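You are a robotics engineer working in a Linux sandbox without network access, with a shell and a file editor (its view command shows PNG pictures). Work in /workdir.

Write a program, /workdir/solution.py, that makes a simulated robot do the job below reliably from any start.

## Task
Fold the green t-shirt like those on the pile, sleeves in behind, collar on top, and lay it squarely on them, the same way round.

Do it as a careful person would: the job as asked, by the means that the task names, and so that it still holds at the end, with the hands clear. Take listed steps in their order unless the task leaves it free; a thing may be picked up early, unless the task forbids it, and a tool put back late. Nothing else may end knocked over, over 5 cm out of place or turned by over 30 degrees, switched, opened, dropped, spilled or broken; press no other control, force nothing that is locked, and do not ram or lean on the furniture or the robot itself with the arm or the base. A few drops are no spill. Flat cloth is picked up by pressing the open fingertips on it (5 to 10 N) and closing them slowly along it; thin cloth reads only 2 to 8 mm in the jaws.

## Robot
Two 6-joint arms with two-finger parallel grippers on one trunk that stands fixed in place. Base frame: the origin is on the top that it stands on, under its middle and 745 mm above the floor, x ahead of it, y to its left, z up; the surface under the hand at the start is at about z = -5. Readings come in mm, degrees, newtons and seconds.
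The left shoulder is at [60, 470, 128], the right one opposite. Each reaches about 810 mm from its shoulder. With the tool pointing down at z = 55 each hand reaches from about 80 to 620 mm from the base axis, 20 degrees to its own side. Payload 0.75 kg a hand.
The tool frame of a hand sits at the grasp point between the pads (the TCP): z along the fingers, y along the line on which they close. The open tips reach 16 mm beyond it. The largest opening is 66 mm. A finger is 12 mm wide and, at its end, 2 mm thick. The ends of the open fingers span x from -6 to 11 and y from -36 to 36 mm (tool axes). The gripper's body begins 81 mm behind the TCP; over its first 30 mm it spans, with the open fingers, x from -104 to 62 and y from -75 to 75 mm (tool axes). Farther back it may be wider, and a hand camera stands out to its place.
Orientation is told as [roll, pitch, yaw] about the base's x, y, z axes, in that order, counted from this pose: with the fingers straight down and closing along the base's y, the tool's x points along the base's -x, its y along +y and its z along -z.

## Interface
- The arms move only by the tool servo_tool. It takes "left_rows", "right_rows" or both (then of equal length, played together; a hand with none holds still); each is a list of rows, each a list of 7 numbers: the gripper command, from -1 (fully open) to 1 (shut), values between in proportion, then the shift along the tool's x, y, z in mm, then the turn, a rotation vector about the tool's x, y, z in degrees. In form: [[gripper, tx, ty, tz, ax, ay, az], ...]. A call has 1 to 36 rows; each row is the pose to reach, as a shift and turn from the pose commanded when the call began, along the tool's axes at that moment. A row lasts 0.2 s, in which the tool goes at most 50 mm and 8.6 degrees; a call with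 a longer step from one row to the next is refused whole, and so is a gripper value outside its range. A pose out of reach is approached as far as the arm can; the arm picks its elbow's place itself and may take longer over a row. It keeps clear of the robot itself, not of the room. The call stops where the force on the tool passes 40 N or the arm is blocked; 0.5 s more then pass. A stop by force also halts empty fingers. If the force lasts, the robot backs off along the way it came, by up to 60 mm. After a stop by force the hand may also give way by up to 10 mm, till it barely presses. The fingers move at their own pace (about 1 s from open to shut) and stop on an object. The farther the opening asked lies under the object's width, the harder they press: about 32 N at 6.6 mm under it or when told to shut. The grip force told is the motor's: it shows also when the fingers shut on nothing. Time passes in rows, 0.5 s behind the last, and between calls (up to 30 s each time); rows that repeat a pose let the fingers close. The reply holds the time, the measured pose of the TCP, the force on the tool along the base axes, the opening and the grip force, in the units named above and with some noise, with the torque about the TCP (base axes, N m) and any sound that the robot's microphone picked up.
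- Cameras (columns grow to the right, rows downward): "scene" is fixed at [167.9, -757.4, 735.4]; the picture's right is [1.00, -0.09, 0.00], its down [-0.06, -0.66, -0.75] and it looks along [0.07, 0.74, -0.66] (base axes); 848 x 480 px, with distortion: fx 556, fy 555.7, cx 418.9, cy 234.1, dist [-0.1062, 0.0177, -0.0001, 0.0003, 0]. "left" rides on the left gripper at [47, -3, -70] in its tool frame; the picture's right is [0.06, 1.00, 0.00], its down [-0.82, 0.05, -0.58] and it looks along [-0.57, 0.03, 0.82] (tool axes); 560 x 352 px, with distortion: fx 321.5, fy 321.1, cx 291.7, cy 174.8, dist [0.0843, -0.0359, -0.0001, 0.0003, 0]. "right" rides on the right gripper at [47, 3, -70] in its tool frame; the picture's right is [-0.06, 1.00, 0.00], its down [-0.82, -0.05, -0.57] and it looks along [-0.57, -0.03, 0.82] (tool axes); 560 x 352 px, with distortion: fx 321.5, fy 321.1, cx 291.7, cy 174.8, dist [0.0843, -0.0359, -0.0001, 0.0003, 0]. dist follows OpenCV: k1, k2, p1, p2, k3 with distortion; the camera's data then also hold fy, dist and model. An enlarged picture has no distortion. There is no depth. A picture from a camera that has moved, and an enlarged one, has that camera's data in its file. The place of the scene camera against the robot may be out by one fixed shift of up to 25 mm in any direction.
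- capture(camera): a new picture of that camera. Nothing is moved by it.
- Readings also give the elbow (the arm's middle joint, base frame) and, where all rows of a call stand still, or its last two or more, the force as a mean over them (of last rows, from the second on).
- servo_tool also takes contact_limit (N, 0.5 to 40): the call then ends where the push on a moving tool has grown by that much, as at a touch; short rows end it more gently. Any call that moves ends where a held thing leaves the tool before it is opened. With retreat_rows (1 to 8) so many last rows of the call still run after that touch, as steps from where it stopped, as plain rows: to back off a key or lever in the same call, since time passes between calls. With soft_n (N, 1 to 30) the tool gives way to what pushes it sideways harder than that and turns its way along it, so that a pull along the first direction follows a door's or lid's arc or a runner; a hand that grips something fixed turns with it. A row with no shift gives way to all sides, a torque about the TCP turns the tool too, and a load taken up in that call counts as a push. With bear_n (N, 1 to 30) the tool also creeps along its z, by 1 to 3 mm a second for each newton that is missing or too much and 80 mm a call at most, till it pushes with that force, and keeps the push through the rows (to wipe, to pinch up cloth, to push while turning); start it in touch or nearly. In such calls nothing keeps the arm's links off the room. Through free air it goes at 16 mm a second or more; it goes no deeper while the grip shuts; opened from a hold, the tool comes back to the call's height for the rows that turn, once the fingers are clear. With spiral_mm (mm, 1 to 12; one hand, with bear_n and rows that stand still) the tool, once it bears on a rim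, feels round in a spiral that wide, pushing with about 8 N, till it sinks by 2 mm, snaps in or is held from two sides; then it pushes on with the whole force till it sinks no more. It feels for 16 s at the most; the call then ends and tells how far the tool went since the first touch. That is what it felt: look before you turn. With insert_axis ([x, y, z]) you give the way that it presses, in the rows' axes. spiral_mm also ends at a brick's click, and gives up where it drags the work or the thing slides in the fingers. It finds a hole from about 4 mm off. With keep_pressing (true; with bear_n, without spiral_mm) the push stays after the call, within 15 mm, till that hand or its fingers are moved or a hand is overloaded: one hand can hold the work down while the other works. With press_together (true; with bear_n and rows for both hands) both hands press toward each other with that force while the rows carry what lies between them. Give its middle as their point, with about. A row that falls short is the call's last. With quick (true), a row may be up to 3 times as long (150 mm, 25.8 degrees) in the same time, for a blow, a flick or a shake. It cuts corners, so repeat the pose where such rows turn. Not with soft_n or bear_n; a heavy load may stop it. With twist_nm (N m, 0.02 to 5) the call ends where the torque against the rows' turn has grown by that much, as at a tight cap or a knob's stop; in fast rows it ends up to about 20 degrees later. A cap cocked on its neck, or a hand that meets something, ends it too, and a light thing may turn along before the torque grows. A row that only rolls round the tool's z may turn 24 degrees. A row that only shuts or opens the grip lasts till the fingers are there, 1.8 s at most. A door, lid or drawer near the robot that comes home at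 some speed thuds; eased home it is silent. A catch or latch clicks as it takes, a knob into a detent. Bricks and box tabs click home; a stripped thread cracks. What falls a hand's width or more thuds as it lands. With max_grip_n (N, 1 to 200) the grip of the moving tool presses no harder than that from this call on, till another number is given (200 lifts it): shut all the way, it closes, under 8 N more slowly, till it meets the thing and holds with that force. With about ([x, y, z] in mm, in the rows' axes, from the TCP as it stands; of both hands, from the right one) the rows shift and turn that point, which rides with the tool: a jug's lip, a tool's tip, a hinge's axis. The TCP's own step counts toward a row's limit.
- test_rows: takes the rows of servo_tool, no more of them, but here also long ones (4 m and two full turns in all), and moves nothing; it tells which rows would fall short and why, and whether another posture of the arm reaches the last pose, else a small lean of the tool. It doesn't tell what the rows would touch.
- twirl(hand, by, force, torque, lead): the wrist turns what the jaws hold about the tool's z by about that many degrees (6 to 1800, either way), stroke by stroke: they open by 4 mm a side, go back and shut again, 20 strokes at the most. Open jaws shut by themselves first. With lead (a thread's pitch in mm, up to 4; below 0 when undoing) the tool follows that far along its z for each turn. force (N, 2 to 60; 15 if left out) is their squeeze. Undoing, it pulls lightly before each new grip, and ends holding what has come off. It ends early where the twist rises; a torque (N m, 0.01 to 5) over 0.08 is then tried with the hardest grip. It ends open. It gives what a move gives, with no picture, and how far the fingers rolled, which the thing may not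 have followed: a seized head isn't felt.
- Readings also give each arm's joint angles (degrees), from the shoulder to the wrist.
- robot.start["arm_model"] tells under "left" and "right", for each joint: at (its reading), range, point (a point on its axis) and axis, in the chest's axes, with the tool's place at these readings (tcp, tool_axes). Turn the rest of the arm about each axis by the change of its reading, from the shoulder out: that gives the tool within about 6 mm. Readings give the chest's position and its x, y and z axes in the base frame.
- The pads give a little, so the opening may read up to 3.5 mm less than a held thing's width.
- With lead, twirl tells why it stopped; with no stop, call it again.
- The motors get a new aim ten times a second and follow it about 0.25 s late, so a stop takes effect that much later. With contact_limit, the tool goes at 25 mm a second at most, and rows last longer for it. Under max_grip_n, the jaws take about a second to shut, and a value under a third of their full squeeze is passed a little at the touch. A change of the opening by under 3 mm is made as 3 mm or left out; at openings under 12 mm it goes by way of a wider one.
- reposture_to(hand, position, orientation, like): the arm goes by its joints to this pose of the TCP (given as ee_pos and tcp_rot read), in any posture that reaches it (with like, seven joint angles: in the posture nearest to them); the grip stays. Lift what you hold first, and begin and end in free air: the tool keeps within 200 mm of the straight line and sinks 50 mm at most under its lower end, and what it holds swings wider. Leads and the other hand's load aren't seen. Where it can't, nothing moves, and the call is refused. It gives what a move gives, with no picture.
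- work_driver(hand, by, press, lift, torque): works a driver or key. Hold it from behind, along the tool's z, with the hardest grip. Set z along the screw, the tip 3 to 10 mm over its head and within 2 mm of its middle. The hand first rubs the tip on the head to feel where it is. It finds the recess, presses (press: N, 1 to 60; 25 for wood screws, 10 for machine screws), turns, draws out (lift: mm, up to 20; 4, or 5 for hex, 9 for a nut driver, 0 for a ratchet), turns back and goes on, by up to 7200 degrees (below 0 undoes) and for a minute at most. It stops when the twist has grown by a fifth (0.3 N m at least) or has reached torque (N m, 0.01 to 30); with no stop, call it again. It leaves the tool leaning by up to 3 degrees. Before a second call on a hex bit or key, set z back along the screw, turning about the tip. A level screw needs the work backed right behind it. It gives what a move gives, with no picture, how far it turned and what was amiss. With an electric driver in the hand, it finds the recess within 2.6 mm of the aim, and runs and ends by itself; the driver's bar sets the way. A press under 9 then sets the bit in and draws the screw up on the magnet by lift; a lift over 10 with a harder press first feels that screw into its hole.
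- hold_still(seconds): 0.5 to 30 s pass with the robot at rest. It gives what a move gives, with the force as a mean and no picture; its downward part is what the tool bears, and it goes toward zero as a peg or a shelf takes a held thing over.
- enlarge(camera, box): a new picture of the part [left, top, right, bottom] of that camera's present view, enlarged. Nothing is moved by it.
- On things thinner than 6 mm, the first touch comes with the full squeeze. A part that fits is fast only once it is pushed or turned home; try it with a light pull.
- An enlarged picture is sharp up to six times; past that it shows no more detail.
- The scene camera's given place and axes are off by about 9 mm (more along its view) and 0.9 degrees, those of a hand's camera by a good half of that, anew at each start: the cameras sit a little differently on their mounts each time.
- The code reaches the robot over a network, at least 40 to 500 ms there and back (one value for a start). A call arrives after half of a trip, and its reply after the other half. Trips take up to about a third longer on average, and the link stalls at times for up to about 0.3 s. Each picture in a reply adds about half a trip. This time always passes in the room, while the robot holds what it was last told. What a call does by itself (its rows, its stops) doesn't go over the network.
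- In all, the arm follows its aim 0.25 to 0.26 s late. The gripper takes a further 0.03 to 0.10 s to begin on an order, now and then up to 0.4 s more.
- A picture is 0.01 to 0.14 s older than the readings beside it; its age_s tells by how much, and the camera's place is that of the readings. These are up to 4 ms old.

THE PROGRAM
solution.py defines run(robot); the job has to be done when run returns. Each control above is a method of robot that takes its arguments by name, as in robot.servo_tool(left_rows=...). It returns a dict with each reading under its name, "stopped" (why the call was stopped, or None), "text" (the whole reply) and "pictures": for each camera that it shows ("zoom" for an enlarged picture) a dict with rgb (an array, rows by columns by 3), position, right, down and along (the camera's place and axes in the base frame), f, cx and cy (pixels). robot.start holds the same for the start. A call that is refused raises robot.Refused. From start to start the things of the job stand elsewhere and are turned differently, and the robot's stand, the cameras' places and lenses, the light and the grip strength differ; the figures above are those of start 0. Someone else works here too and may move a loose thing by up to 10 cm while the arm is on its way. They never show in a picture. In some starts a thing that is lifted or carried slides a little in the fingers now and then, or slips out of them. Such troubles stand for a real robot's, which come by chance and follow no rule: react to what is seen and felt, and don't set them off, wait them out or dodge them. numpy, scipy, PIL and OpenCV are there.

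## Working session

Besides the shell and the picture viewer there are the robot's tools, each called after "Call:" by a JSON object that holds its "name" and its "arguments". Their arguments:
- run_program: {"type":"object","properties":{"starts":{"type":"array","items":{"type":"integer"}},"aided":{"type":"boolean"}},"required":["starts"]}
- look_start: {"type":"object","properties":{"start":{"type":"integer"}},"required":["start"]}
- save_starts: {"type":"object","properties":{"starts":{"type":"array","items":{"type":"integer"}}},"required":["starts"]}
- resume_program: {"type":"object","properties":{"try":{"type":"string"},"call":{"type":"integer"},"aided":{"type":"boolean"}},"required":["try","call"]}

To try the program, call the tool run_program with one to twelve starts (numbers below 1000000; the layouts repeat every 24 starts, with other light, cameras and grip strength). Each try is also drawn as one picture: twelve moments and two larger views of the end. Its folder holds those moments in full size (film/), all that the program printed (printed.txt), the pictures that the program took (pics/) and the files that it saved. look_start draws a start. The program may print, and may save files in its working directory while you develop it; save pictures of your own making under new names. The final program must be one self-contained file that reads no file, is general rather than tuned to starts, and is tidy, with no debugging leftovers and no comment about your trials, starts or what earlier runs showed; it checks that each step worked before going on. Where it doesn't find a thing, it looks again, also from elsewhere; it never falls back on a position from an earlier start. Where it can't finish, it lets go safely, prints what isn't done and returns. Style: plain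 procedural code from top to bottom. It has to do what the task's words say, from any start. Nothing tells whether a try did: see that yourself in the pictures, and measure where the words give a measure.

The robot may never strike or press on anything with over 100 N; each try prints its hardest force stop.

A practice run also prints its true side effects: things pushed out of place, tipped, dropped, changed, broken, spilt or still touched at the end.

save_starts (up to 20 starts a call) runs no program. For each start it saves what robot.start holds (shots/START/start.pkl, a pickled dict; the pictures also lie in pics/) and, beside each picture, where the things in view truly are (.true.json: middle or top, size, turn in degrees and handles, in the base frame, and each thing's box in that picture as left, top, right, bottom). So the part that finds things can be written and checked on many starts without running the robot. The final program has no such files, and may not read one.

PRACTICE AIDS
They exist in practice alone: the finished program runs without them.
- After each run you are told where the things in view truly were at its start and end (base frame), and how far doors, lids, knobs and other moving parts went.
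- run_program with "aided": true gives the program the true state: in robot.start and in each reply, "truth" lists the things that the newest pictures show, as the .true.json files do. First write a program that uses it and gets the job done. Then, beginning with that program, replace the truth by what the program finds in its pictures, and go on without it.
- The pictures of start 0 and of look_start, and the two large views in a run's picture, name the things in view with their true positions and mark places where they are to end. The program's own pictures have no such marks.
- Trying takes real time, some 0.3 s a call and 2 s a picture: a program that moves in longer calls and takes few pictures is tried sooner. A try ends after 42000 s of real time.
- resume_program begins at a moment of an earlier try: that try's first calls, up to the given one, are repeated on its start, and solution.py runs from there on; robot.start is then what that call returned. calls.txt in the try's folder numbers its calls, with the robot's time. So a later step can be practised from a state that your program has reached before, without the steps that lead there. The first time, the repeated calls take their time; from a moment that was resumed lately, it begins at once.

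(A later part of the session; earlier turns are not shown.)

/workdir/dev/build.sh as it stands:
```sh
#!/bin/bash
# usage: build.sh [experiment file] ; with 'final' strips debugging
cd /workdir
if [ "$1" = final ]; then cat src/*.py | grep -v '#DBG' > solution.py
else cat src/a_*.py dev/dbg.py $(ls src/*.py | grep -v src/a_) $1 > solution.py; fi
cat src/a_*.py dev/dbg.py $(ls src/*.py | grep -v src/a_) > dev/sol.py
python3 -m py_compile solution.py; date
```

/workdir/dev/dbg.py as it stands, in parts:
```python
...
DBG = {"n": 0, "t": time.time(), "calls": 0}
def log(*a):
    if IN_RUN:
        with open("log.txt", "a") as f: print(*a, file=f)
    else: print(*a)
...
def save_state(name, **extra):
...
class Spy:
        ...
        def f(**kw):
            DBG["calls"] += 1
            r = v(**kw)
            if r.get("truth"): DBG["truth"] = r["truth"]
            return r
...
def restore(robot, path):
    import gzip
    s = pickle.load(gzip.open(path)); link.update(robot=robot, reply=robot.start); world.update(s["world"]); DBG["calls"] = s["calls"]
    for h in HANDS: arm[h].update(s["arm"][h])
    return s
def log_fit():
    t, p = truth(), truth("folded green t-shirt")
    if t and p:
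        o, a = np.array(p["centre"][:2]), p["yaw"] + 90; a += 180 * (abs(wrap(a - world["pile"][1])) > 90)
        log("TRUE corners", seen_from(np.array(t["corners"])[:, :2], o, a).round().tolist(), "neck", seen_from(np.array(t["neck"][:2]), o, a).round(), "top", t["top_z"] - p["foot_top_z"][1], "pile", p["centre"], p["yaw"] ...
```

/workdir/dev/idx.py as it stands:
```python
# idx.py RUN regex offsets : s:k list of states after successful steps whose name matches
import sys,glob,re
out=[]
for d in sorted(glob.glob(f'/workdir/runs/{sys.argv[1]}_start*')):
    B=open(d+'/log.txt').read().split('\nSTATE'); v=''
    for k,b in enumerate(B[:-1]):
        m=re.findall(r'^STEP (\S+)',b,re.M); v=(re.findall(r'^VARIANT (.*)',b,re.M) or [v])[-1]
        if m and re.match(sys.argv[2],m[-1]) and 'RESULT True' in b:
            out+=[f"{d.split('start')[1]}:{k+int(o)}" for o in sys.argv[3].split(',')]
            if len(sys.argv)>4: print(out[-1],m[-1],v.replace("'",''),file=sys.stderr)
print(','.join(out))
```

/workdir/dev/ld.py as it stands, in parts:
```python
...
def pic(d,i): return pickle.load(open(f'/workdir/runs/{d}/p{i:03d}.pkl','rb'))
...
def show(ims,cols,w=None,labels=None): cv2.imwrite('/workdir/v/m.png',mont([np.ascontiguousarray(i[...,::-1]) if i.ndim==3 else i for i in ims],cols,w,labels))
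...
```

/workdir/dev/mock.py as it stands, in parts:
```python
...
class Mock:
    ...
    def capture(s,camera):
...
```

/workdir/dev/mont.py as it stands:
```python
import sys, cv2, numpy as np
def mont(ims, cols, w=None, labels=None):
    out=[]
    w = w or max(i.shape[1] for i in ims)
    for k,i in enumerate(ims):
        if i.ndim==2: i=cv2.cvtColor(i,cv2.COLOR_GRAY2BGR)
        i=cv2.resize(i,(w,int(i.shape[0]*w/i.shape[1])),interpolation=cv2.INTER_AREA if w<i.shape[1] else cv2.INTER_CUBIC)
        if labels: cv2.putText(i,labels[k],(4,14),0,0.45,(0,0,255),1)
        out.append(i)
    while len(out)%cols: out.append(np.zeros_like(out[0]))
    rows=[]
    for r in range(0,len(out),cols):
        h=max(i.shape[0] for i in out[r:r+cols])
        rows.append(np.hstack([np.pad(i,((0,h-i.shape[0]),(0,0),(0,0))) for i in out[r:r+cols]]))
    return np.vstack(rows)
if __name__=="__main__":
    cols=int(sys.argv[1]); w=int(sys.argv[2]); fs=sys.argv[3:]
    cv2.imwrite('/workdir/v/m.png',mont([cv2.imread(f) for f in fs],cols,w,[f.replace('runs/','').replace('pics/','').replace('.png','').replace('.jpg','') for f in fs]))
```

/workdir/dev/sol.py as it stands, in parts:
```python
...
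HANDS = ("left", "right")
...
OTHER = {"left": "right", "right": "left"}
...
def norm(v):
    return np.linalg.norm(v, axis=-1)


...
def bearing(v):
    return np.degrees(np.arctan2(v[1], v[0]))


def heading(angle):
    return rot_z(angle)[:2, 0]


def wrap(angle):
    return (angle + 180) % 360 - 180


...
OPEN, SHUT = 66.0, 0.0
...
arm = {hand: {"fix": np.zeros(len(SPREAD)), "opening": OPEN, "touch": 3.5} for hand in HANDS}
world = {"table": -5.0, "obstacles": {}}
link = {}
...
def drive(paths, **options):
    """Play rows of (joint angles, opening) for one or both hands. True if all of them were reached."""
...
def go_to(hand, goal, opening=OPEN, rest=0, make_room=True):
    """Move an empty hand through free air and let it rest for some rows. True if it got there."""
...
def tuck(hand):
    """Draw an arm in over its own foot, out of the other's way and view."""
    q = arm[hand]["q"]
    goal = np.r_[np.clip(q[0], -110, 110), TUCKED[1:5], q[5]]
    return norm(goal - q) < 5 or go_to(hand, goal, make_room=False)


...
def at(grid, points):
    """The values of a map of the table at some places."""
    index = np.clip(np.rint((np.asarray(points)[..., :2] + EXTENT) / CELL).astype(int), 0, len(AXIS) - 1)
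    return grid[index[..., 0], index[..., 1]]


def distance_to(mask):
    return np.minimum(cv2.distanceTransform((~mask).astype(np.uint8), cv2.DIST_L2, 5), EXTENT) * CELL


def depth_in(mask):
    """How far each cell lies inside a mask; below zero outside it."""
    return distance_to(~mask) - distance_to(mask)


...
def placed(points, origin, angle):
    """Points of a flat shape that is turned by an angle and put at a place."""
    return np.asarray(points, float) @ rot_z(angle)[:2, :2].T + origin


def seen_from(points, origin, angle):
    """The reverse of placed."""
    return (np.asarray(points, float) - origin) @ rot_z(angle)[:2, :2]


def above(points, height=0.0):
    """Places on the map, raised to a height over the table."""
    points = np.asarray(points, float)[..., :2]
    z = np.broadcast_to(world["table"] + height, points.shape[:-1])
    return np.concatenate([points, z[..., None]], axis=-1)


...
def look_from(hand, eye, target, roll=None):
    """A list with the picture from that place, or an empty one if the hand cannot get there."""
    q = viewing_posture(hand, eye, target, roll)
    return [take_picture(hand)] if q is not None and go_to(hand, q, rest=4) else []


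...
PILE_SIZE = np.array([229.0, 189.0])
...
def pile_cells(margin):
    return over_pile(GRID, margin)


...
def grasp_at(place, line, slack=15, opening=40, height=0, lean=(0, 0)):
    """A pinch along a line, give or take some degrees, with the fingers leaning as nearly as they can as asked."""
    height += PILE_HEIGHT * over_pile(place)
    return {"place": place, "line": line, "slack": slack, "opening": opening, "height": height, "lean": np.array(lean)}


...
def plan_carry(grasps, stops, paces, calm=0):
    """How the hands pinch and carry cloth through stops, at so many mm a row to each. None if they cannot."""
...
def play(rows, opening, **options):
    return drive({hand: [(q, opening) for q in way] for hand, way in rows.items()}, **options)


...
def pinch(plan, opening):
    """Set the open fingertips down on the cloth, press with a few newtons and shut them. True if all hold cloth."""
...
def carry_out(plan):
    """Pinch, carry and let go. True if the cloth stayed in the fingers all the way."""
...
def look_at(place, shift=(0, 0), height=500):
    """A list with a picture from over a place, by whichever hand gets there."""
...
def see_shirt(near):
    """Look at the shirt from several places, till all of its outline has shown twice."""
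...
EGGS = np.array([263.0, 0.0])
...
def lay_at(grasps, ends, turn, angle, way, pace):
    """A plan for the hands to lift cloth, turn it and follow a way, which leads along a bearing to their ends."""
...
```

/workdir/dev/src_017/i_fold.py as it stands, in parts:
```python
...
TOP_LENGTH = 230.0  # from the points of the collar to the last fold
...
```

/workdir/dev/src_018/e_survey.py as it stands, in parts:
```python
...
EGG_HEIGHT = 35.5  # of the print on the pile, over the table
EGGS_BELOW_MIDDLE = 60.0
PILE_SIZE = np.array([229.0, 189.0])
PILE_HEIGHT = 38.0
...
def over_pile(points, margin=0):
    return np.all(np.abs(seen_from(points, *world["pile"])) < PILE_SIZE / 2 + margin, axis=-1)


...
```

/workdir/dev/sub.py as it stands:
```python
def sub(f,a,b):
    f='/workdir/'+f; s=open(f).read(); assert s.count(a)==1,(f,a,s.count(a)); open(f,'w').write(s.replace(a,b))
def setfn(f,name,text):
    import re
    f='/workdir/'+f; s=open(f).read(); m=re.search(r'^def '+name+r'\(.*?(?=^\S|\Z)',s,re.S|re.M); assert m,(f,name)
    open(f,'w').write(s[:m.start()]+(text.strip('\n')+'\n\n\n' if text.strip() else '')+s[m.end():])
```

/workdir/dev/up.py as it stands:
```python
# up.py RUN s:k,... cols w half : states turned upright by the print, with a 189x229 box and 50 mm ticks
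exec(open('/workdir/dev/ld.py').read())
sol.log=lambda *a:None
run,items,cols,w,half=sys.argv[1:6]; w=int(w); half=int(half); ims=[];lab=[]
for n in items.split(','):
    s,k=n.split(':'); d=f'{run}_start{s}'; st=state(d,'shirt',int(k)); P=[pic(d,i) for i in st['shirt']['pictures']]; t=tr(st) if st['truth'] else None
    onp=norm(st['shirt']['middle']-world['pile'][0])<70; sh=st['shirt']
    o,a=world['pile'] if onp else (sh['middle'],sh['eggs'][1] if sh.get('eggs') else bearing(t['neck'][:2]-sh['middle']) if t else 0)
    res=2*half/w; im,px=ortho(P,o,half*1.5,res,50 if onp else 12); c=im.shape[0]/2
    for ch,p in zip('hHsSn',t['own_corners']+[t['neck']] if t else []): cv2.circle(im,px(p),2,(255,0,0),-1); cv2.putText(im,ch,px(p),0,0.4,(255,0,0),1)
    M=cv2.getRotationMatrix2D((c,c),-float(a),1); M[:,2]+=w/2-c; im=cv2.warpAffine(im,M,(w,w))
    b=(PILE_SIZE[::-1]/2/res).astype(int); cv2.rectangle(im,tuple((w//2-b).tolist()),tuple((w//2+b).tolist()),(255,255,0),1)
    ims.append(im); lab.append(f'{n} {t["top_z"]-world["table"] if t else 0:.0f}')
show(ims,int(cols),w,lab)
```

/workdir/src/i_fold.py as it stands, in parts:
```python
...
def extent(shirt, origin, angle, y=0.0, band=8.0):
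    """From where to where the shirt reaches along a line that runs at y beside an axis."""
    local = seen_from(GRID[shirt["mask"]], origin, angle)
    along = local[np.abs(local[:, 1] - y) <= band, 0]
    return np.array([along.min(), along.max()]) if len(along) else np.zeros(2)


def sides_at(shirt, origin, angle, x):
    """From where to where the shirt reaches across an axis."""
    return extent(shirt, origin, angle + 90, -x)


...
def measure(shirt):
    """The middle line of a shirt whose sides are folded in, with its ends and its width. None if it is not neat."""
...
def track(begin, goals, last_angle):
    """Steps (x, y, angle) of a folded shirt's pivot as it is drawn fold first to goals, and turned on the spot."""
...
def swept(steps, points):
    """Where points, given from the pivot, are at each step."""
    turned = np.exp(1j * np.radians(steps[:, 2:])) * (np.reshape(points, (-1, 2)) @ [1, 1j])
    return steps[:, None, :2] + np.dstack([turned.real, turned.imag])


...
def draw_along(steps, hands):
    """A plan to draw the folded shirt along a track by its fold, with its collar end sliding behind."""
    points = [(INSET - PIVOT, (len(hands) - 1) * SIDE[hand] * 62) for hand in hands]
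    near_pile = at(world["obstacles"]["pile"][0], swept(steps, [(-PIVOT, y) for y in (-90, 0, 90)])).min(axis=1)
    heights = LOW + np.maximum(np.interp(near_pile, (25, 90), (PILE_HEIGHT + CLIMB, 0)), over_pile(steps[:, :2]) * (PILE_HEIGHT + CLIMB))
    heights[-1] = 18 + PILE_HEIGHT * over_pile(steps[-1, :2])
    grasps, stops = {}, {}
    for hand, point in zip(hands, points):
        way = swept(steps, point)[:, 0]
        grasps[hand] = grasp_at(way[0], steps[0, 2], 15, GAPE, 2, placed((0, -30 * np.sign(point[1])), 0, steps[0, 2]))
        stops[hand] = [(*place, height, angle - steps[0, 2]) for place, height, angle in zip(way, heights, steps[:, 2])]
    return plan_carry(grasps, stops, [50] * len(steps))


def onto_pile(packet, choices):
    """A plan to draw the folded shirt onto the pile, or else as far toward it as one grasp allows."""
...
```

View /workdir/v/m.png

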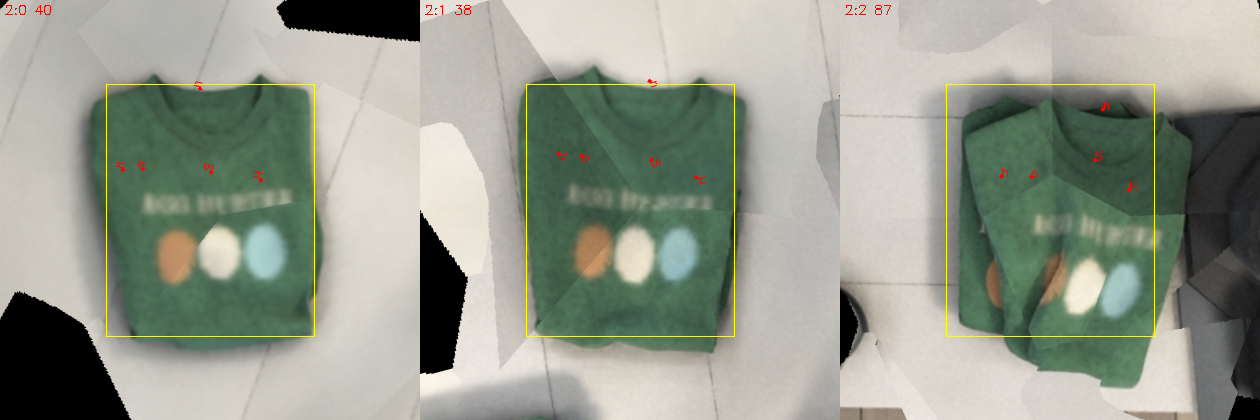

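```bash
cd /workdir && ls runs/019_start2/film; python3 - <<'EOF'
exec(open('/workdir/dev/ld.py').read())
show([pic('019_start2',i)['rgb'][20:330,110:470] for i in range(7,12)],3,500)
EOF
```

```text
00_0s.png
01_25s.png
02_42s.png
03_69s.png
04_96s.png
05_126s.png
06_152s.png
07_193s.png
08_244s.png
09_307s.png
10_364s.png
11_435s.png
```

View /workdir/runs/019_start2/film.png

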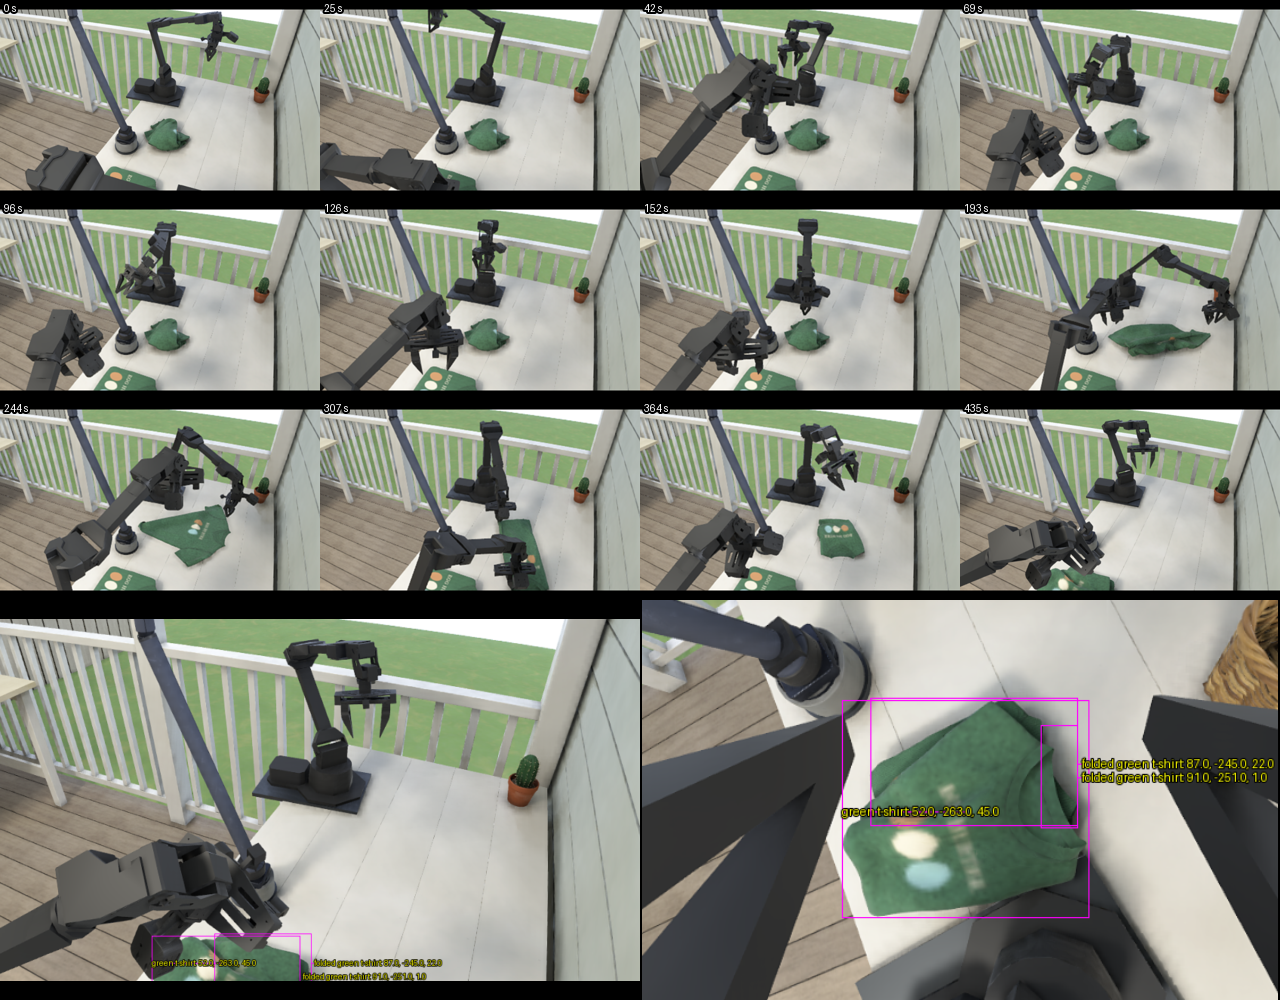

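```bash
cd /workdir && python3 - <<'EOF'
exec(open('dev/sub.py').read())
sub('src/i_fold.py','''    heights = LOW + np.maximum(np.interp(near_pile, (25, 90), (PILE_HEIGHT + CLIMB, 0)), over_pile(steps[:, :2]) * (PILE_HEIGHT + CLIMB))
    heights[-1] = 18 + PILE_HEIGHT * over_pile(steps[-1, :2])
''','''    climbed = np.cumsum(over_pile(swept(steps, (70 - PIVOT, 0))[:, 0])) > 0
    heights = LOW + np.where(climbed, PILE_HEIGHT, np.interp(near_pile, (25, 90), (PILE_HEIGHT + CLIMB, 0)))
''')
sub('src/i_fold.py','grasp_at(way[0], steps[0, 2]','grasp_at(way[0] - 19 * heading(steps[0, 2]), steps[0, 2]')
sub('src/e_survey.py','EGGS_BELOW_MIDDLE = 60.0','EGGS_BELOW_MIDDLE = 63.0')
EOF
cat > dev/e10.py <<'EOF'
TILT=0;SWING=150;EXTRA=15;PACE=55;TOP_LENGTH=238
PIVOT=185;INSET=31;LOW=20;CLIMB=25;GAPE=56
def look_pile():
    P=sum((look_at(world["pile"][0],placed(d,0,world["pile"][1]),450) for d in ((-50,0),(90,80),(-90,80),(-90,-80),(90,-80))),[])
    save_state("shirt",shirt=dict(pictures=P,middle=world["pile"][0])); log_fit()
def filmed(plan,n,eye=None):
    hands=list(plan["grasps"]); opening=max(g["opening"] for g in plan["grasps"].values())
    log("PLAN", *[f"{h[0]} {w[0]} -> {w[-2]}" for h, w in plan["poses"].items()])
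    for h in hands: go_to(h,plan["down"][h][0],opening,make_room=h==hands[0])
    pinch(plan,opening); N=len(plan["carry"][hands[0]]); placed_cam=False
    for i in range(0,N,n):
        play({h:w[i:i+n] for h,w in plan["carry"].items()},SHUT,quick=True); cam="scene"
        if eye is not None:
            cam=OTHER[hands[0]]
            if not placed_cam: placed_cam=look_from(cam,above(*eye),above(world["pile"][0]))
        r=link["reply"]=link["robot"].capture(camera=cam); cv2.imwrite(f"f{DBG['calls']:03d}.png",r["pictures"][cam]["rgb"][...,::-1])
    drive({hand: [(q, 26) for q in [arm[hand]["q"]] + way] for hand, way in plan["away"].items()}, quick=True)
    for h in hands: tuck(h)
EOF
cat dev/e10.py - > dev/e.py <<'EOF'
@guarded
def run(robot):
    s=restore(robot,"/workdir/runs/019_start2/state_193_shirt.pkz"); shirt=s["shirt"]
    filmed(onto_pile(measure(shirt),[HANDS[1:]]),6,(np.array([130.,130]),330)); look_pile()
EOF
dev/build.sh dev/e.py
```

```text
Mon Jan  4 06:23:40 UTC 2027
```

Call:
{"name": "resume_program", "arguments": {"try": "019_start2", "call": 193, "aided": true}}

```text
start 2: the program ran to its end; ended at 400 s after 0 calls; force stops 0; side effects: none; picture: runs/020_start2/film.png
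truly, at the start (base frame, mm): green t-shirt middle [164.0, 107.0, 13.0], its own corners (two of the hem, then the upper outer ends) [[112.0, 87.0, -6.0], [169.0, 112.0, -7.0], [193.0, 43.0, -8.0], [129.0, 225.0, -7.0]], the middle of its top edge [213.0, 139.0, -7.0], 22% lying open; washing basket middle [459.0, -429.0, 56.0], turned -92.0 degrees; folded green t-shirt middle [94.0, -242.0, 22.0], turned -96.0 degrees
truly, at the end (base frame, mm): green t-shirt middle [296.0, -19.0, 4.0], its own corners (two of the hem, then the upper outer ends) [[246.0, 61.0, 0.0], [361.0, 9.0, -3.0], [266.0, 54.0, 6.0], [326.0, 34.0, -8.0]], the middle of its top edge [343.0, 104.0, -7.0], 31% lying open; folded green t-shirt middle [94.0, -242.0, 22.0], turned -96.0 degrees
```

```bash
cd /workdir && cat > dev/film.py <<'EOF'
# film.py RUNDIR cols w [crop x0,y0,x1,y1]
exec(open('/workdir/dev/ld.py').read())
d=sys.argv[1]; c=eval(sys.argv[4]) if len(sys.argv)>4 else (0,0,999,999)
os.system(f"python3 dev/up.py {d.split('_')[0]} {d.split('start')[1]}:-1 1 400 190"); last=cv2.imread('v/m.png')[...,::-1]
ims=[cv2.imread(f)[c[1]:c[3],c[0]:c[2],::-1] for f in sorted(glob.glob(f'runs/{d}/f[0-9]*.png'))]
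if ims: h,w=ims[0].shape[:2]; l=np.zeros((h,w,3),np.uint8); m=min(h,w); l[:m,:m]=cv2.resize(last,(m,m)); show(ims+[l],int(sys.argv[2]),int(sys.argv[3]))
os.system(f"date; grep -E -A12 '^CRASH' runs/{d}/log.txt; grep -E '^(TRUE|TRACK|EGGS|MEAS|RESULT)' runs/{d}/log.txt | cut -c1-170")
EOF
python3 dev/film.py 020_start2 4 390 80,30,480,330
```

```text
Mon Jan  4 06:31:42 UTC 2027
CRASH Traceback (most recent call last):
  File "solution.py", line 114, in run
    try: f(Spy(robot))
         ~^^^^^^^^^^^^
  File "solution.py", line 1449, in run
    filmed(onto_pile(measure(shirt),[HANDS[1:]]),6,(np.array([130.,130]),330)); look_pile()
    ~~~~~~^^^^^^^^^^^^^^^^^^^^^^^^^^^^^^^^^^^^^^^^^^^^^^^^^^^^^^^^^^^^^^^^^^^^
  File "solution.py", line 1434, in filmed
    hands=list(plan["grasps"]); opening=max(g["opening"] for g in plan["grasps"].values())
               ~~~~^^^^^^^^^^
TypeError: 'NoneType' object is not subscriptable

MEASURE -88 168 offset [3.5 4.3] [164. 176. 180. 185. 188. 192. 194. 198. 197. 200. 202. 205.]Traceback (most recent call last):
  File "/workdir/dev/up.py", line 6, in <module>
    s,k=n.split(':'); d=f'{run}_start{s}'; st=state(d,'shirt',int(k)); P=[pic(d,i) for i in st['shirt']['pictures']]; t=tr(st) if st['truth'] else None
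                                              ~~~~~^^^^^^^^^^^^^^^^^^
  File "<string>", line 8, in state
IndexError: list index out of range
```

View /workdir/v/m.png

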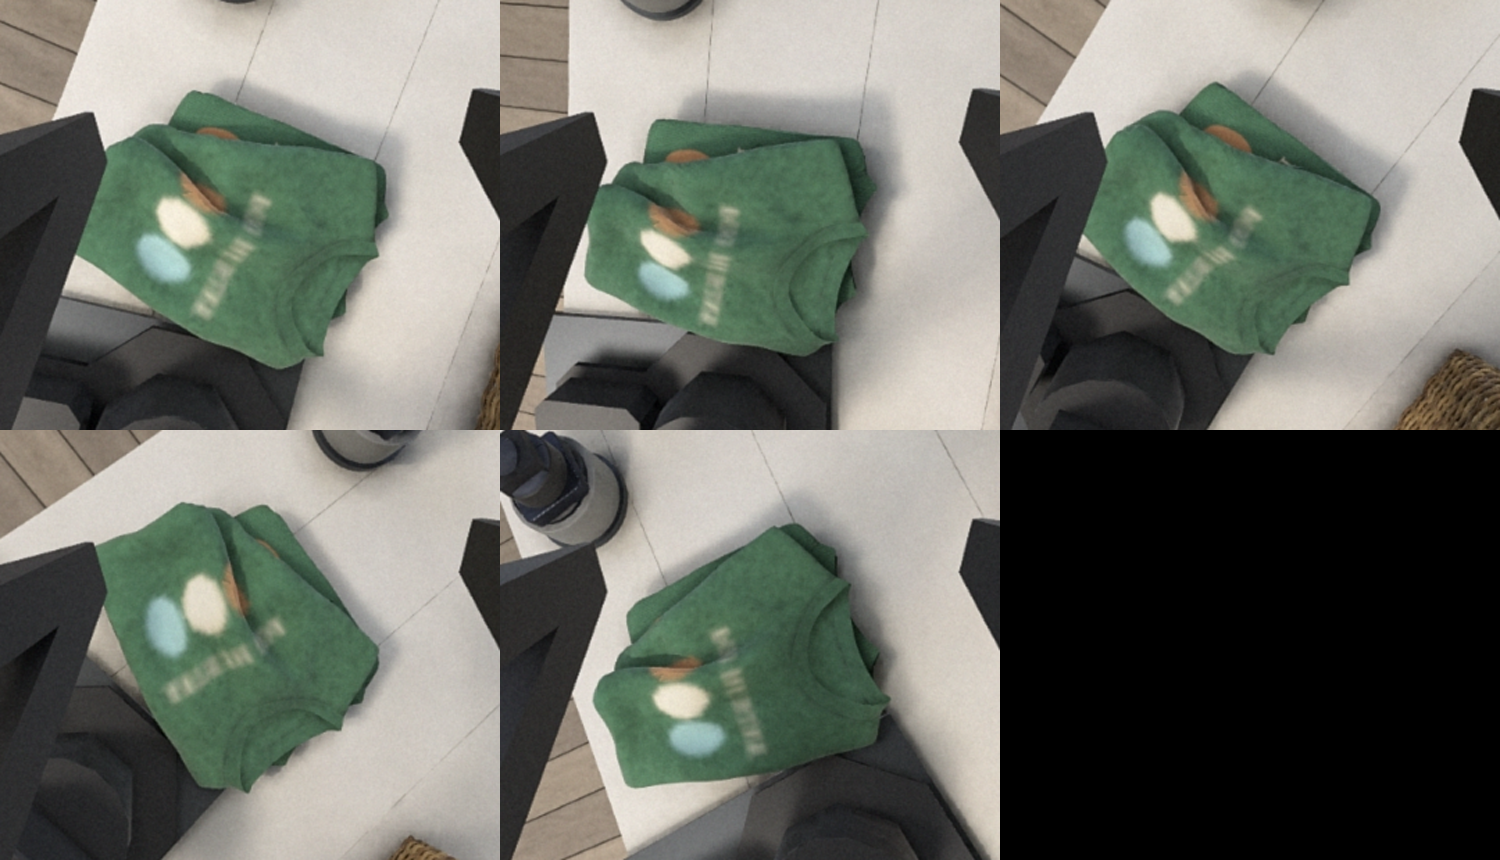

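```bash
cd /workdir && python3 - <<'EOF'
exec(open('dev/sub.py').read())
setfn('src/i_fold.py','tracks_to_pile','')
setfn('src/i_fold.py','draw_along','''
def draw_along(shirt, steps, hand):
    """A plan to draw the folded shirt along a track by its leading edge, with the rest of it sliding behind."""
    edge = extent(shirt, steps[0, :2], steps[0, 2], 0, 6)[0]
    way = swept(steps, (edge + INSET, 0))[:, 0]
    to_pile = depth_in(~pile_cells(0))
    near, climbed = at(to_pile, way), np.cumsum(norm(np.diff(way, axis=0, prepend=way[:1])) * over_pile(way))
    heights = LOW + np.interp(near, (30, 90), (PILE_HEIGHT + CLIMB, 0)) - np.interp(climbed, (60, 120), (0, CLIMB))
    grasp = grasp_at(swept(steps, (edge + 12, 0))[0, 0], steps[0, 2], 15, GAPE, 2)
    stops = [(*place, height, angle - steps[0, 2]) for place, height, angle in zip(way, heights, steps[:, 2])][1:]
    return plan_carry({hand: grasp}, {hand: stops}, [50] * len(stops))
''')
setfn('src/i_fold.py','onto_pile','''
def haul(shirt, packet, slant, goal, hands=HANDS[::-1], via=()):
    middle = placed(((packet["bottom"] + packet["top"] - 8) / 2, 0), packet["origin"], packet["angle"])
    begin = np.r_[middle + PIVOT * heading(packet["angle"] + slant), packet["angle"] + slant]
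    steps = track(begin, [*via, goal[0] + PIVOT * heading(goal[1] + slant)], goal[1] + slant)
    log("TRACK", slant, *steps[[0, -1]], steps[:, 2].round())  #DBG
    plan = next(filter(None, (draw_along(shirt, steps, hand) for hand in hands)), None)
    return plan and dict(plan, middle=goal[0], steps=steps)
''')
EOF
sed -i 's/^PIVOT=185/PIVOT=60/' dev/e10.py
cat dev/e10.py - > dev/e.py <<'EOF'
@guarded
def run(robot):
    s=restore(robot,"/workdir/runs/019_start2/state_180_shirt.pkz"); shirt=s["shirt"]
    plan=haul(shirt,measure(shirt),0,(placed((170,270),*world["pile"]),world["pile"][1])); log("RESULT",carry_out(plan))
    shirt=see_shirt(plan["middle"]); log_fit(); p=measure(shirt)
    slant=bearing(seen_from(placed((35,0),p["origin"],p["angle"]),*world["pile"]))
    filmed(haul(shirt,p,slant,world["pile"]),2,(np.array([130.,130]),330)); look_pile()
EOF
dev/build.sh dev/e.py
cat > dev/dry.py <<'EOF'
# dry.py : runs a resume experiment up to its first robot call
import sys; sys.path.insert(0,'/workdir'); import solution as S
class R:
    start={}; Refused=KeyError
def stop(plan,*a): print({h:(w[0],w[-2]) for h,w in plan['poses'].items()},plan['twist'],len(list(plan['carry'].values())[0])); sys.exit()
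S.carry_out=S.filmed=stop; S.run(R())
EOF
python3 dev/dry.py
```

```text
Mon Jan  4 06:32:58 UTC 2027
MEASURE -87 158 offset [ 4.1 22.6] [165. 170. 178. 184. 191. 195. 198. 199. 200. 199. 200. 199.]
TRACK 0 [332.   94.1 -68.2] [340.4   7.8  -5. ] [-68. -53. -38. -24.  -9.   6.  21.  36.  51.  66.  81.  96.  96.  96.  96.  81.  67.  52.  38.  24.   9.  -5.]
{'left': (array([270.6, 247.3,   4.6, -68.2,  -9.3,  -3.7]), array([194.9,  20.6,  20. ,  -5. ,  -0.9, -10. ]))} 20.0 39
```

Call:
{"name": "resume_program", "arguments": {"try": "019_start2", "call": 180, "aided": true}}

```text
start 2: the program ran to its end; ended at 430 s after 43 calls; force stops 0; side effects: none; picture: runs/021_start2/film.png
truly, at the start (base frame, mm): green t-shirt middle [164.0, 107.0, 13.0], its own corners (two of the hem, then the upper outer ends) [[112.0, 87.0, -6.0], [169.0, 112.0, -7.0], [193.0, 43.0, -8.0], [129.0, 225.0, -7.0]], the middle of its top edge [213.0, 139.0, -7.0], 22% lying open; washing basket middle [459.0, -429.0, 56.0], turned -92.0 degrees; folded green t-shirt middle [94.0, -242.0, 22.0], turned -96.0 degrees
truly, at the end (base frame, mm): green t-shirt middle [89.0, -225.0, 38.0], its own corners (two of the hem, then the upper outer ends) [[164.0, -159.0, 10.0], [120.0, -291.0, 41.0], [153.0, -192.0, 42.0], [172.0, -219.0, 33.0]], the middle of its top edge [198.0, -262.0, 12.0], 30% lying open; folded green t-shirt middle [70.0, -271.0, 22.0], turned -95.0 degrees
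```

```bash
cd /workdir && python3 dev/film.py 021_start2 4 390 30,0,530,352
```

```text
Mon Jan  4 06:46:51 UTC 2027
MEASURE -87 158 offset [ 4.1 22.6] [165. 170. 178. 184. 191. 195. 198. 199. 200. 199. 200. 199.]
TRACK 0 [332.   94.1 -68.2] [340.4   7.8  -5. ] [-68. -53. -38. -24.  -9.   6.  21.  36.  51.  66.  81.  96.  96.  96.  96.  81.  67.  52.  38.  24.   9.  -5.]
RESULT True
TRUE corners [[279.0, 169.0], [283.0, 365.0], [61.0, 353.0], [49.0, 195.0]] neck [291. 263.] top -3.0 pile [94.0, -242.0, 22.0] -96.0
MEASURE -84 171 offset [ 3.1 11.1] [166. 174. 178. 184. 188. 190. 194. 196. 200. 197. 198. 199.]
TRACK 56.69759523903411 [324.7  53.6  52.3] [ 124.9 -194.    51.7] [52. 51. 51. 51. 51. 51. 51. 51. 51. 51. 52.]
TRUE corners [[137.0, 130.0], [-74.0, 138.0], [-95.0, -26.0], [122.0, -66.0]] neck [127.  20.] top 42.0 pile [70.0, -271.0, 22.0] -95.0
```

View /workdir/v/m.png

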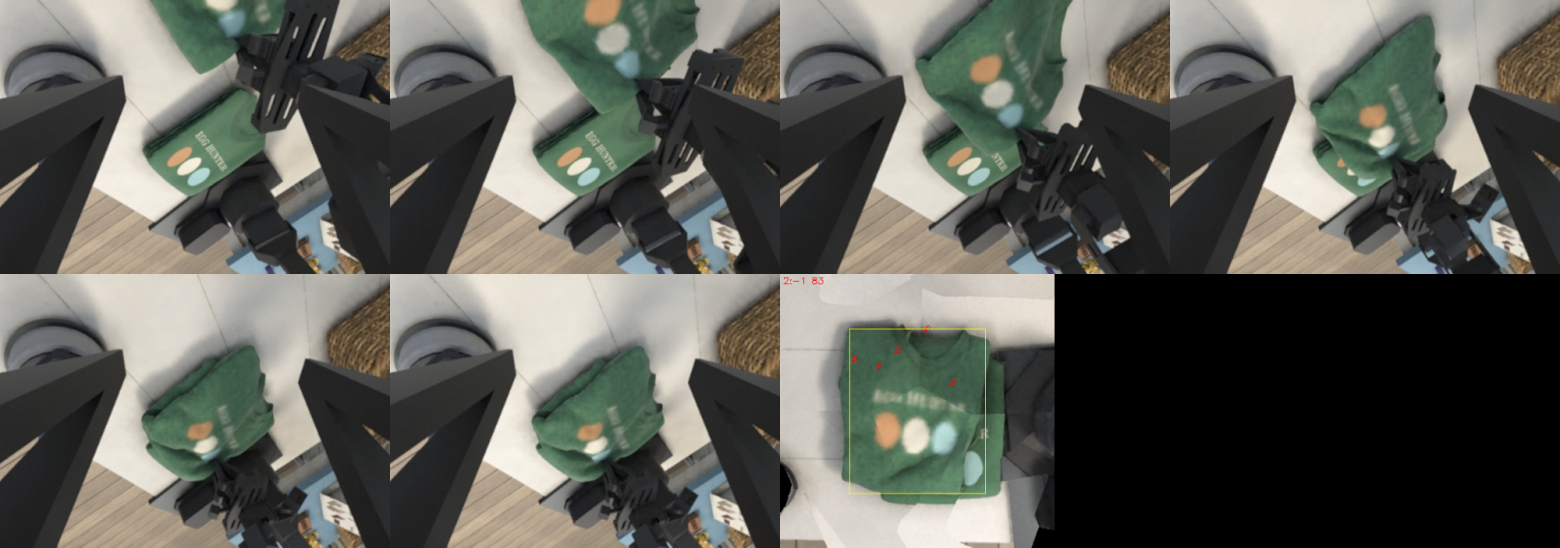

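```bash
cd /workdir && ls runs/021_start2/state*; grep -E " play " runs/021_start2/log.txt | cut -c1-130 | tail -6; python3 - <<'EOF'
exec(open('dev/sub.py').read())
sub('src/i_fold.py','''    to_pile = depth_in(~pile_cells(0))
    near, climbed = at(to_pile, way), np.cumsum(norm(np.diff(way, axis=0, prepend=way[:1])) * over_pile(way))
    heights = LOW + np.interp(near, (30, 90), (PILE_HEIGHT + CLIMB, 0)) - np.interp(climbed, (60, 120), (0, CLIMB))
''','''    heights = LOW + np.interp(at(distance_to(pile_cells(0)), way), (30, 90), (PILE_HEIGHT + CLIMB, 0))
    heights[-1] = LOW + PILE_HEIGHT * over_pile(steps[-1, :2])
''')
sub('dev/e10.py','r["pictures"][cam]["rgb"][...,::-1])','r["pictures"][cam]["rgb"][...,::-1]); log("TRUE",[(t["centre"],t["yaw"],t["tilt"]) for t in r["truth"] if t["name"][:4]=="fold"])')
EOF
cat dev/e10.py - > dev/e.py <<'EOF'
CLIMB=35
@guarded
def run(robot):
    s=restore(robot,"/workdir/runs/021_start2/state_195_shirt.pkz"); shirt=s["shirt"]; p=measure(shirt)
    slant=bearing(seen_from(placed((35,0),p["origin"],p["angle"]),*world["pile"]))
    filmed(haul(shirt,p,slant,world["pile"]),2,(np.array([40.,130]),260)); look_pile()
EOF
sed -i "s/state_195_shirt/$(basename $(ls runs/021_start2/state* | head -1) .pkz)/" dev/e.py; dev/build.sh dev/e.py; python3 dev/dry.py
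```

```text
runs/021_start2/state_193_shirt.pkz
runs/021_start2/state_223_shirt.pkz
  #197 play t=403.1 r [213.7 -87.8  46.2] err [-2.2 -0.5 -7.9] F [2.5, 5.5, -1.8] w 4.2 g 32.9 real 16
  #201 play t=407.4 r [ 188.8 -118.8   82.8] err [-1.3 -2.8 -4.4] F [2.3, 5.1, -1.1] w 4.2 g 32.8 real 20
  #203 play t=408.6 r [ 138.8 -180.7   91.1] err [-0.1  0.9 -2.2] F [1.7, 4.9, 0.0] w 4.2 g 32.7 real 19
  #205 play t=409.8 r [  88.9 -242.5   66.4] err [-0.8  1.   1.7] F [1.2, 5.0, -0.3] w 4.2 g 32.9 real 20
  #207 play t=410.9 r [  38.9 -304.4   66.1] err [-2.   2.7 -0. ] F [0.0, 4.3, 0.9] w 4.2 g 33.5 real 26
  #209 play t=411.9 r [  40.  -305.3   66.1] err [-3.3  1.   0.5] F [-1.4, 3.9, -0.3] w 4.2 g 32.6 real 16
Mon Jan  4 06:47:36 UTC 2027
MEASURE -84 171 offset [ 3.1 11.1] [166. 174. 178. 184. 188. 190. 194. 196. 200. 197. 198. 199.]
TRACK 56.69759523903411 [324.7  53.6  52.3] [ 124.9 -194.    51.7] [52. 51. 51. 51. 51. 51. 51. 51. 51. 51. 52.]
{'right': (array([227.5, -72.2,   5.2,  52.3,  -0. ,   0. ]), array([  38.1, -303.7,   58. ,   51.7,    0. ,    0. ]))} 0.0 11
```

Call:
{"name": "resume_program", "arguments": {"try": "021_start2", "call": 193, "aided": true}}

```text
start 2: the program ran to its end; ended at 430 s after 30 calls; force stops 0; side effects: none; picture: runs/022_start2/film.png
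truly, at the start (base frame, mm): green t-shirt middle [164.0, 107.0, 13.0], its own corners (two of the hem, then the upper outer ends) [[112.0, 87.0, -6.0], [169.0, 112.0, -7.0], [193.0, 43.0, -8.0], [129.0, 225.0, -7.0]], the middle of its top edge [213.0, 139.0, -7.0], 22% lying open; washing basket middle [459.0, -429.0, 56.0], turned -92.0 degrees; folded green t-shirt middle [94.0, -242.0, 22.0], turned -96.0 degrees
truly, at the end (base frame, mm): green t-shirt middle [84.0, -225.0, 41.0], its own corners (two of the hem, then the upper outer ends) [[162.0, -146.0, 17.0], [117.0, -293.0, 38.0], [141.0, -189.0, 47.0], [185.0, -168.0, 27.0]], the middle of its top edge [202.0, -254.0, 30.0], 32% lying open; folded green t-shirt middle [85.0, -258.0, 22.0], turned -91.0 degrees; folded green t-shirt middle [92.0, -251.0, 1.0], turned -98.0 degrees
```

```bash
cd /workdir && python3 dev/film.py 022_start2 4 390 30,0,530,352
```

```text
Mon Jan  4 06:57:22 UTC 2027
MEASURE -84 171 offset [ 3.1 11.1] [166. 174. 178. 184. 188. 190. 194. 196. 200. 197. 198. 199.]
TRACK 56.69759523903411 [324.7  53.6  52.3] [ 124.9 -194.    51.7] [52. 51. 51. 51. 51. 51. 51. 51. 51. 51. 52.]
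TRUE [([94.0, -242.0, 22.0], -96.0, 0), ([92.0, -251.0, 1.0], -98.0, 0)]
TRUE [([94.0, -242.0, 22.0], -96.0, 0), ([92.0, -251.0, 1.0], -98.0, 0)]
TRUE [([94.0, -242.0, 22.0], -96.0, 0), ([92.0, -251.0, 1.0], -98.0, 0)]
TRUE [([93.0, -243.0, 22.0], -96.0, 0), ([92.0, -251.0, 1.0], -98.0, 0)]
TRUE [([85.0, -258.0, 22.0], -91.0, 0), ([92.0, -251.0, 1.0], -98.0, 0)]
TRUE [([85.0, -258.0, 22.0], -91.0, 0), ([92.0, -251.0, 1.0], -98.0, 0)]
TRUE corners [[100.0, -83.0], [111.0, 138.0], [-91.0, 120.0], [-113.0, -48.0]] neck [117.   6.] top 44.0 pile [85.0, -258.0, 22.0] -91.0
```

View /workdir/v/m.png

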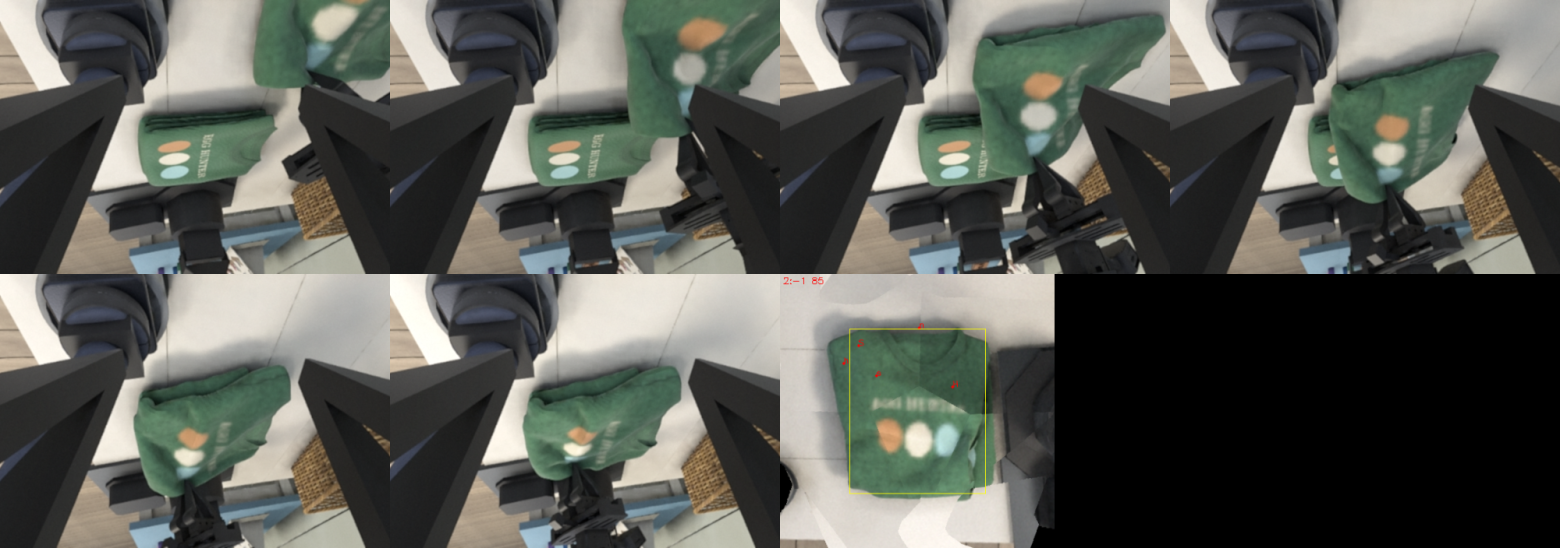

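```bash
cd /workdir; L=$(python3 dev/idx.py 018 pile -1,0 v 2>&1 | tee /dev/stderr | tail -1); python3 dev/up.py 018 $L 6 255 190
```

```text
0:8 pile1l {TILT: 0, SWING: 150, EXTRA: 15, PACE: 55, TOP: 238, ACROSS: 0}
1:11 pile1a {TILT: 0, SWING: 150, EXTRA: 0, PACE: 35, TOP: 222, ACROSS: 1}
13:13 pile2 {TILT: 30, SWING: 60, EXTRA: 15, PACE: 35, TOP: 222, ACROSS: 1}
2:6 pile1l {TILT: 0, SWING: 60, EXTRA: 0, PACE: 35, TOP: 222, ACROSS: 0}
5:9 pile1a {TILT: 0, SWING: 60, EXTRA: 15, PACE: 35, TOP: 238, ACROSS: 1}
6:12 pile1l {TILT: 0, SWING: 60, EXTRA: 0, PACE: 55, TOP: 222, ACROSS: 0}
9:7 pile2 {TILT: 30, SWING: 150, EXTRA: 0, PACE: 55, TOP: 238, ACROSS: 1}
0:7,0:8,1:10,1:11,13:12,13:13,2:5,2:6,5:8,5:9,6:11,6:12,9:6,9:7
```

View /workdir/v/m.png

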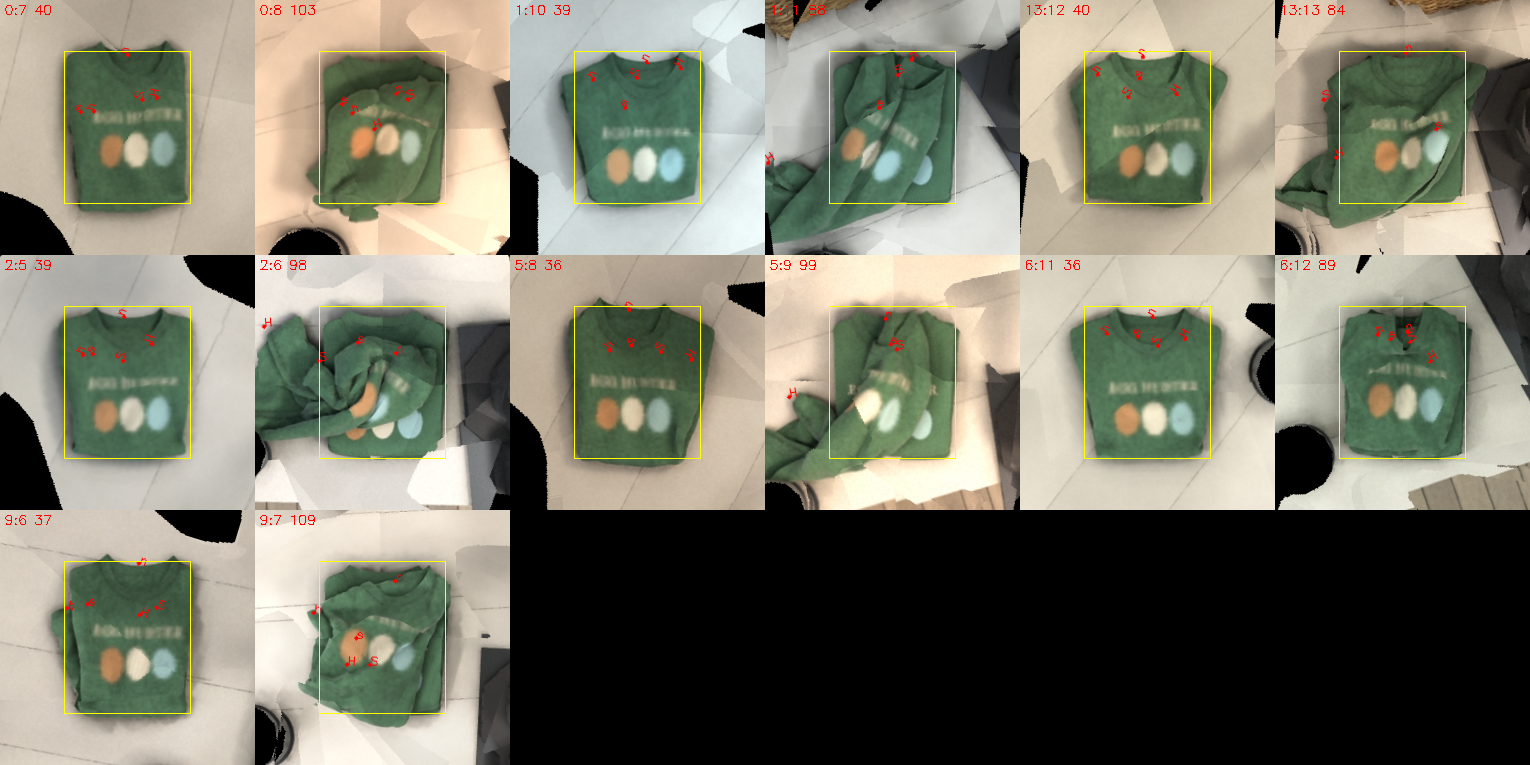

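```bash
cd /workdir
cat >> src/i_fold.py <<'EOF'
def fold_onto(shirt, strip, middle, goal_angle):
    """A plan to lift the strip by its shoulders, lay its lower half down at a place and go back over it."""
    origin, angle, x = strip["origin"], strip["angle"], strip["top"] - BELOW
    ys = sides_at(shirt, origin, angle, x - 20)[::-1] + (-24, 24)
    grasps = [grasp_at(placed((x, y), origin, angle), angle, 15, 44, 2, placed((0, -30 * np.sign(y)), 0, angle)) for y in ys]
    depth, front = x - strip["bottom"], PILE_SIZE[0] / 2 + 4 - BELOW
    fold = -front - PILE_SIZE[0] / 2
    hem = 2 * fold + depth - 20
    way = np.add([(hem + 25, depth + 20, 0), (fold - 5, depth - 10 + fold - hem, 0), (-100, 112, 0), (-35, 50, 0), (0, 24, 0)],
                 (0, PILE_HEIGHT * over_pile(middle), 0))
    ends = placed([(front, y) for y in ys - ys.mean()], middle, goal_angle)
    plans = [lay_at(dict(zip(hands, grasps)), ends, wrap(goal_angle - angle), goal_angle, way, 35) for hands in (HANDS, HANDS[::-1])]
    plan = min(filter(None, plans), key=lambda plan: plan["twist"], default=None)
    return plan and dict(plan, middle=middle)


EOF
cat dev/e10.py - > dev/e.py <<'EOF'
BELOW=42
@guarded
def run(robot):
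    s=restore(robot,"/workdir/runs/018_start2/state_166_shirt.pkz"); shirt=s["shirt"]; p=measure(shirt)
    world["pile"]=(np.array([92.,-241]),-5.5)
    filmed(fold_onto(shirt,p,*world["pile"]),6); look_pile()
EOF
dev/build.sh dev/e.py; python3 dev/dry.py
```

```text
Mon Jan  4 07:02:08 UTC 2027
MEASURE -272 161 offset [1.  7.1] [173. 168. 169. 170. 168. 166. 165. 164. 164. 163. 160. 159.]
CRASH Traceback (most recent call last):
  File "/workdir/solution.py", line 114, in run
    try: f(Spy(robot))
         ~^^^^^^^^^^^^
  File "/workdir/solution.py", line 1440, in run
    filmed(fold_onto(shirt,p,*world["pile"]),6); look_pile()
    ~~~~~~^^^^^^^^^^^^^^^^^^^^^^^^^^^^^^^^^^^^^
  File "/workdir/dev/dry.py", line 5, in stop
    def stop(plan,*a): print({h:(w[0],w[-2]) for h,w in plan['poses'].items()},plan['twist'],len(list(plan['carry'].values())[0])); sys.exit()
                                                        ~~~~^^^^^^^^^
TypeError: 'NoneType' object is not subscriptable
```

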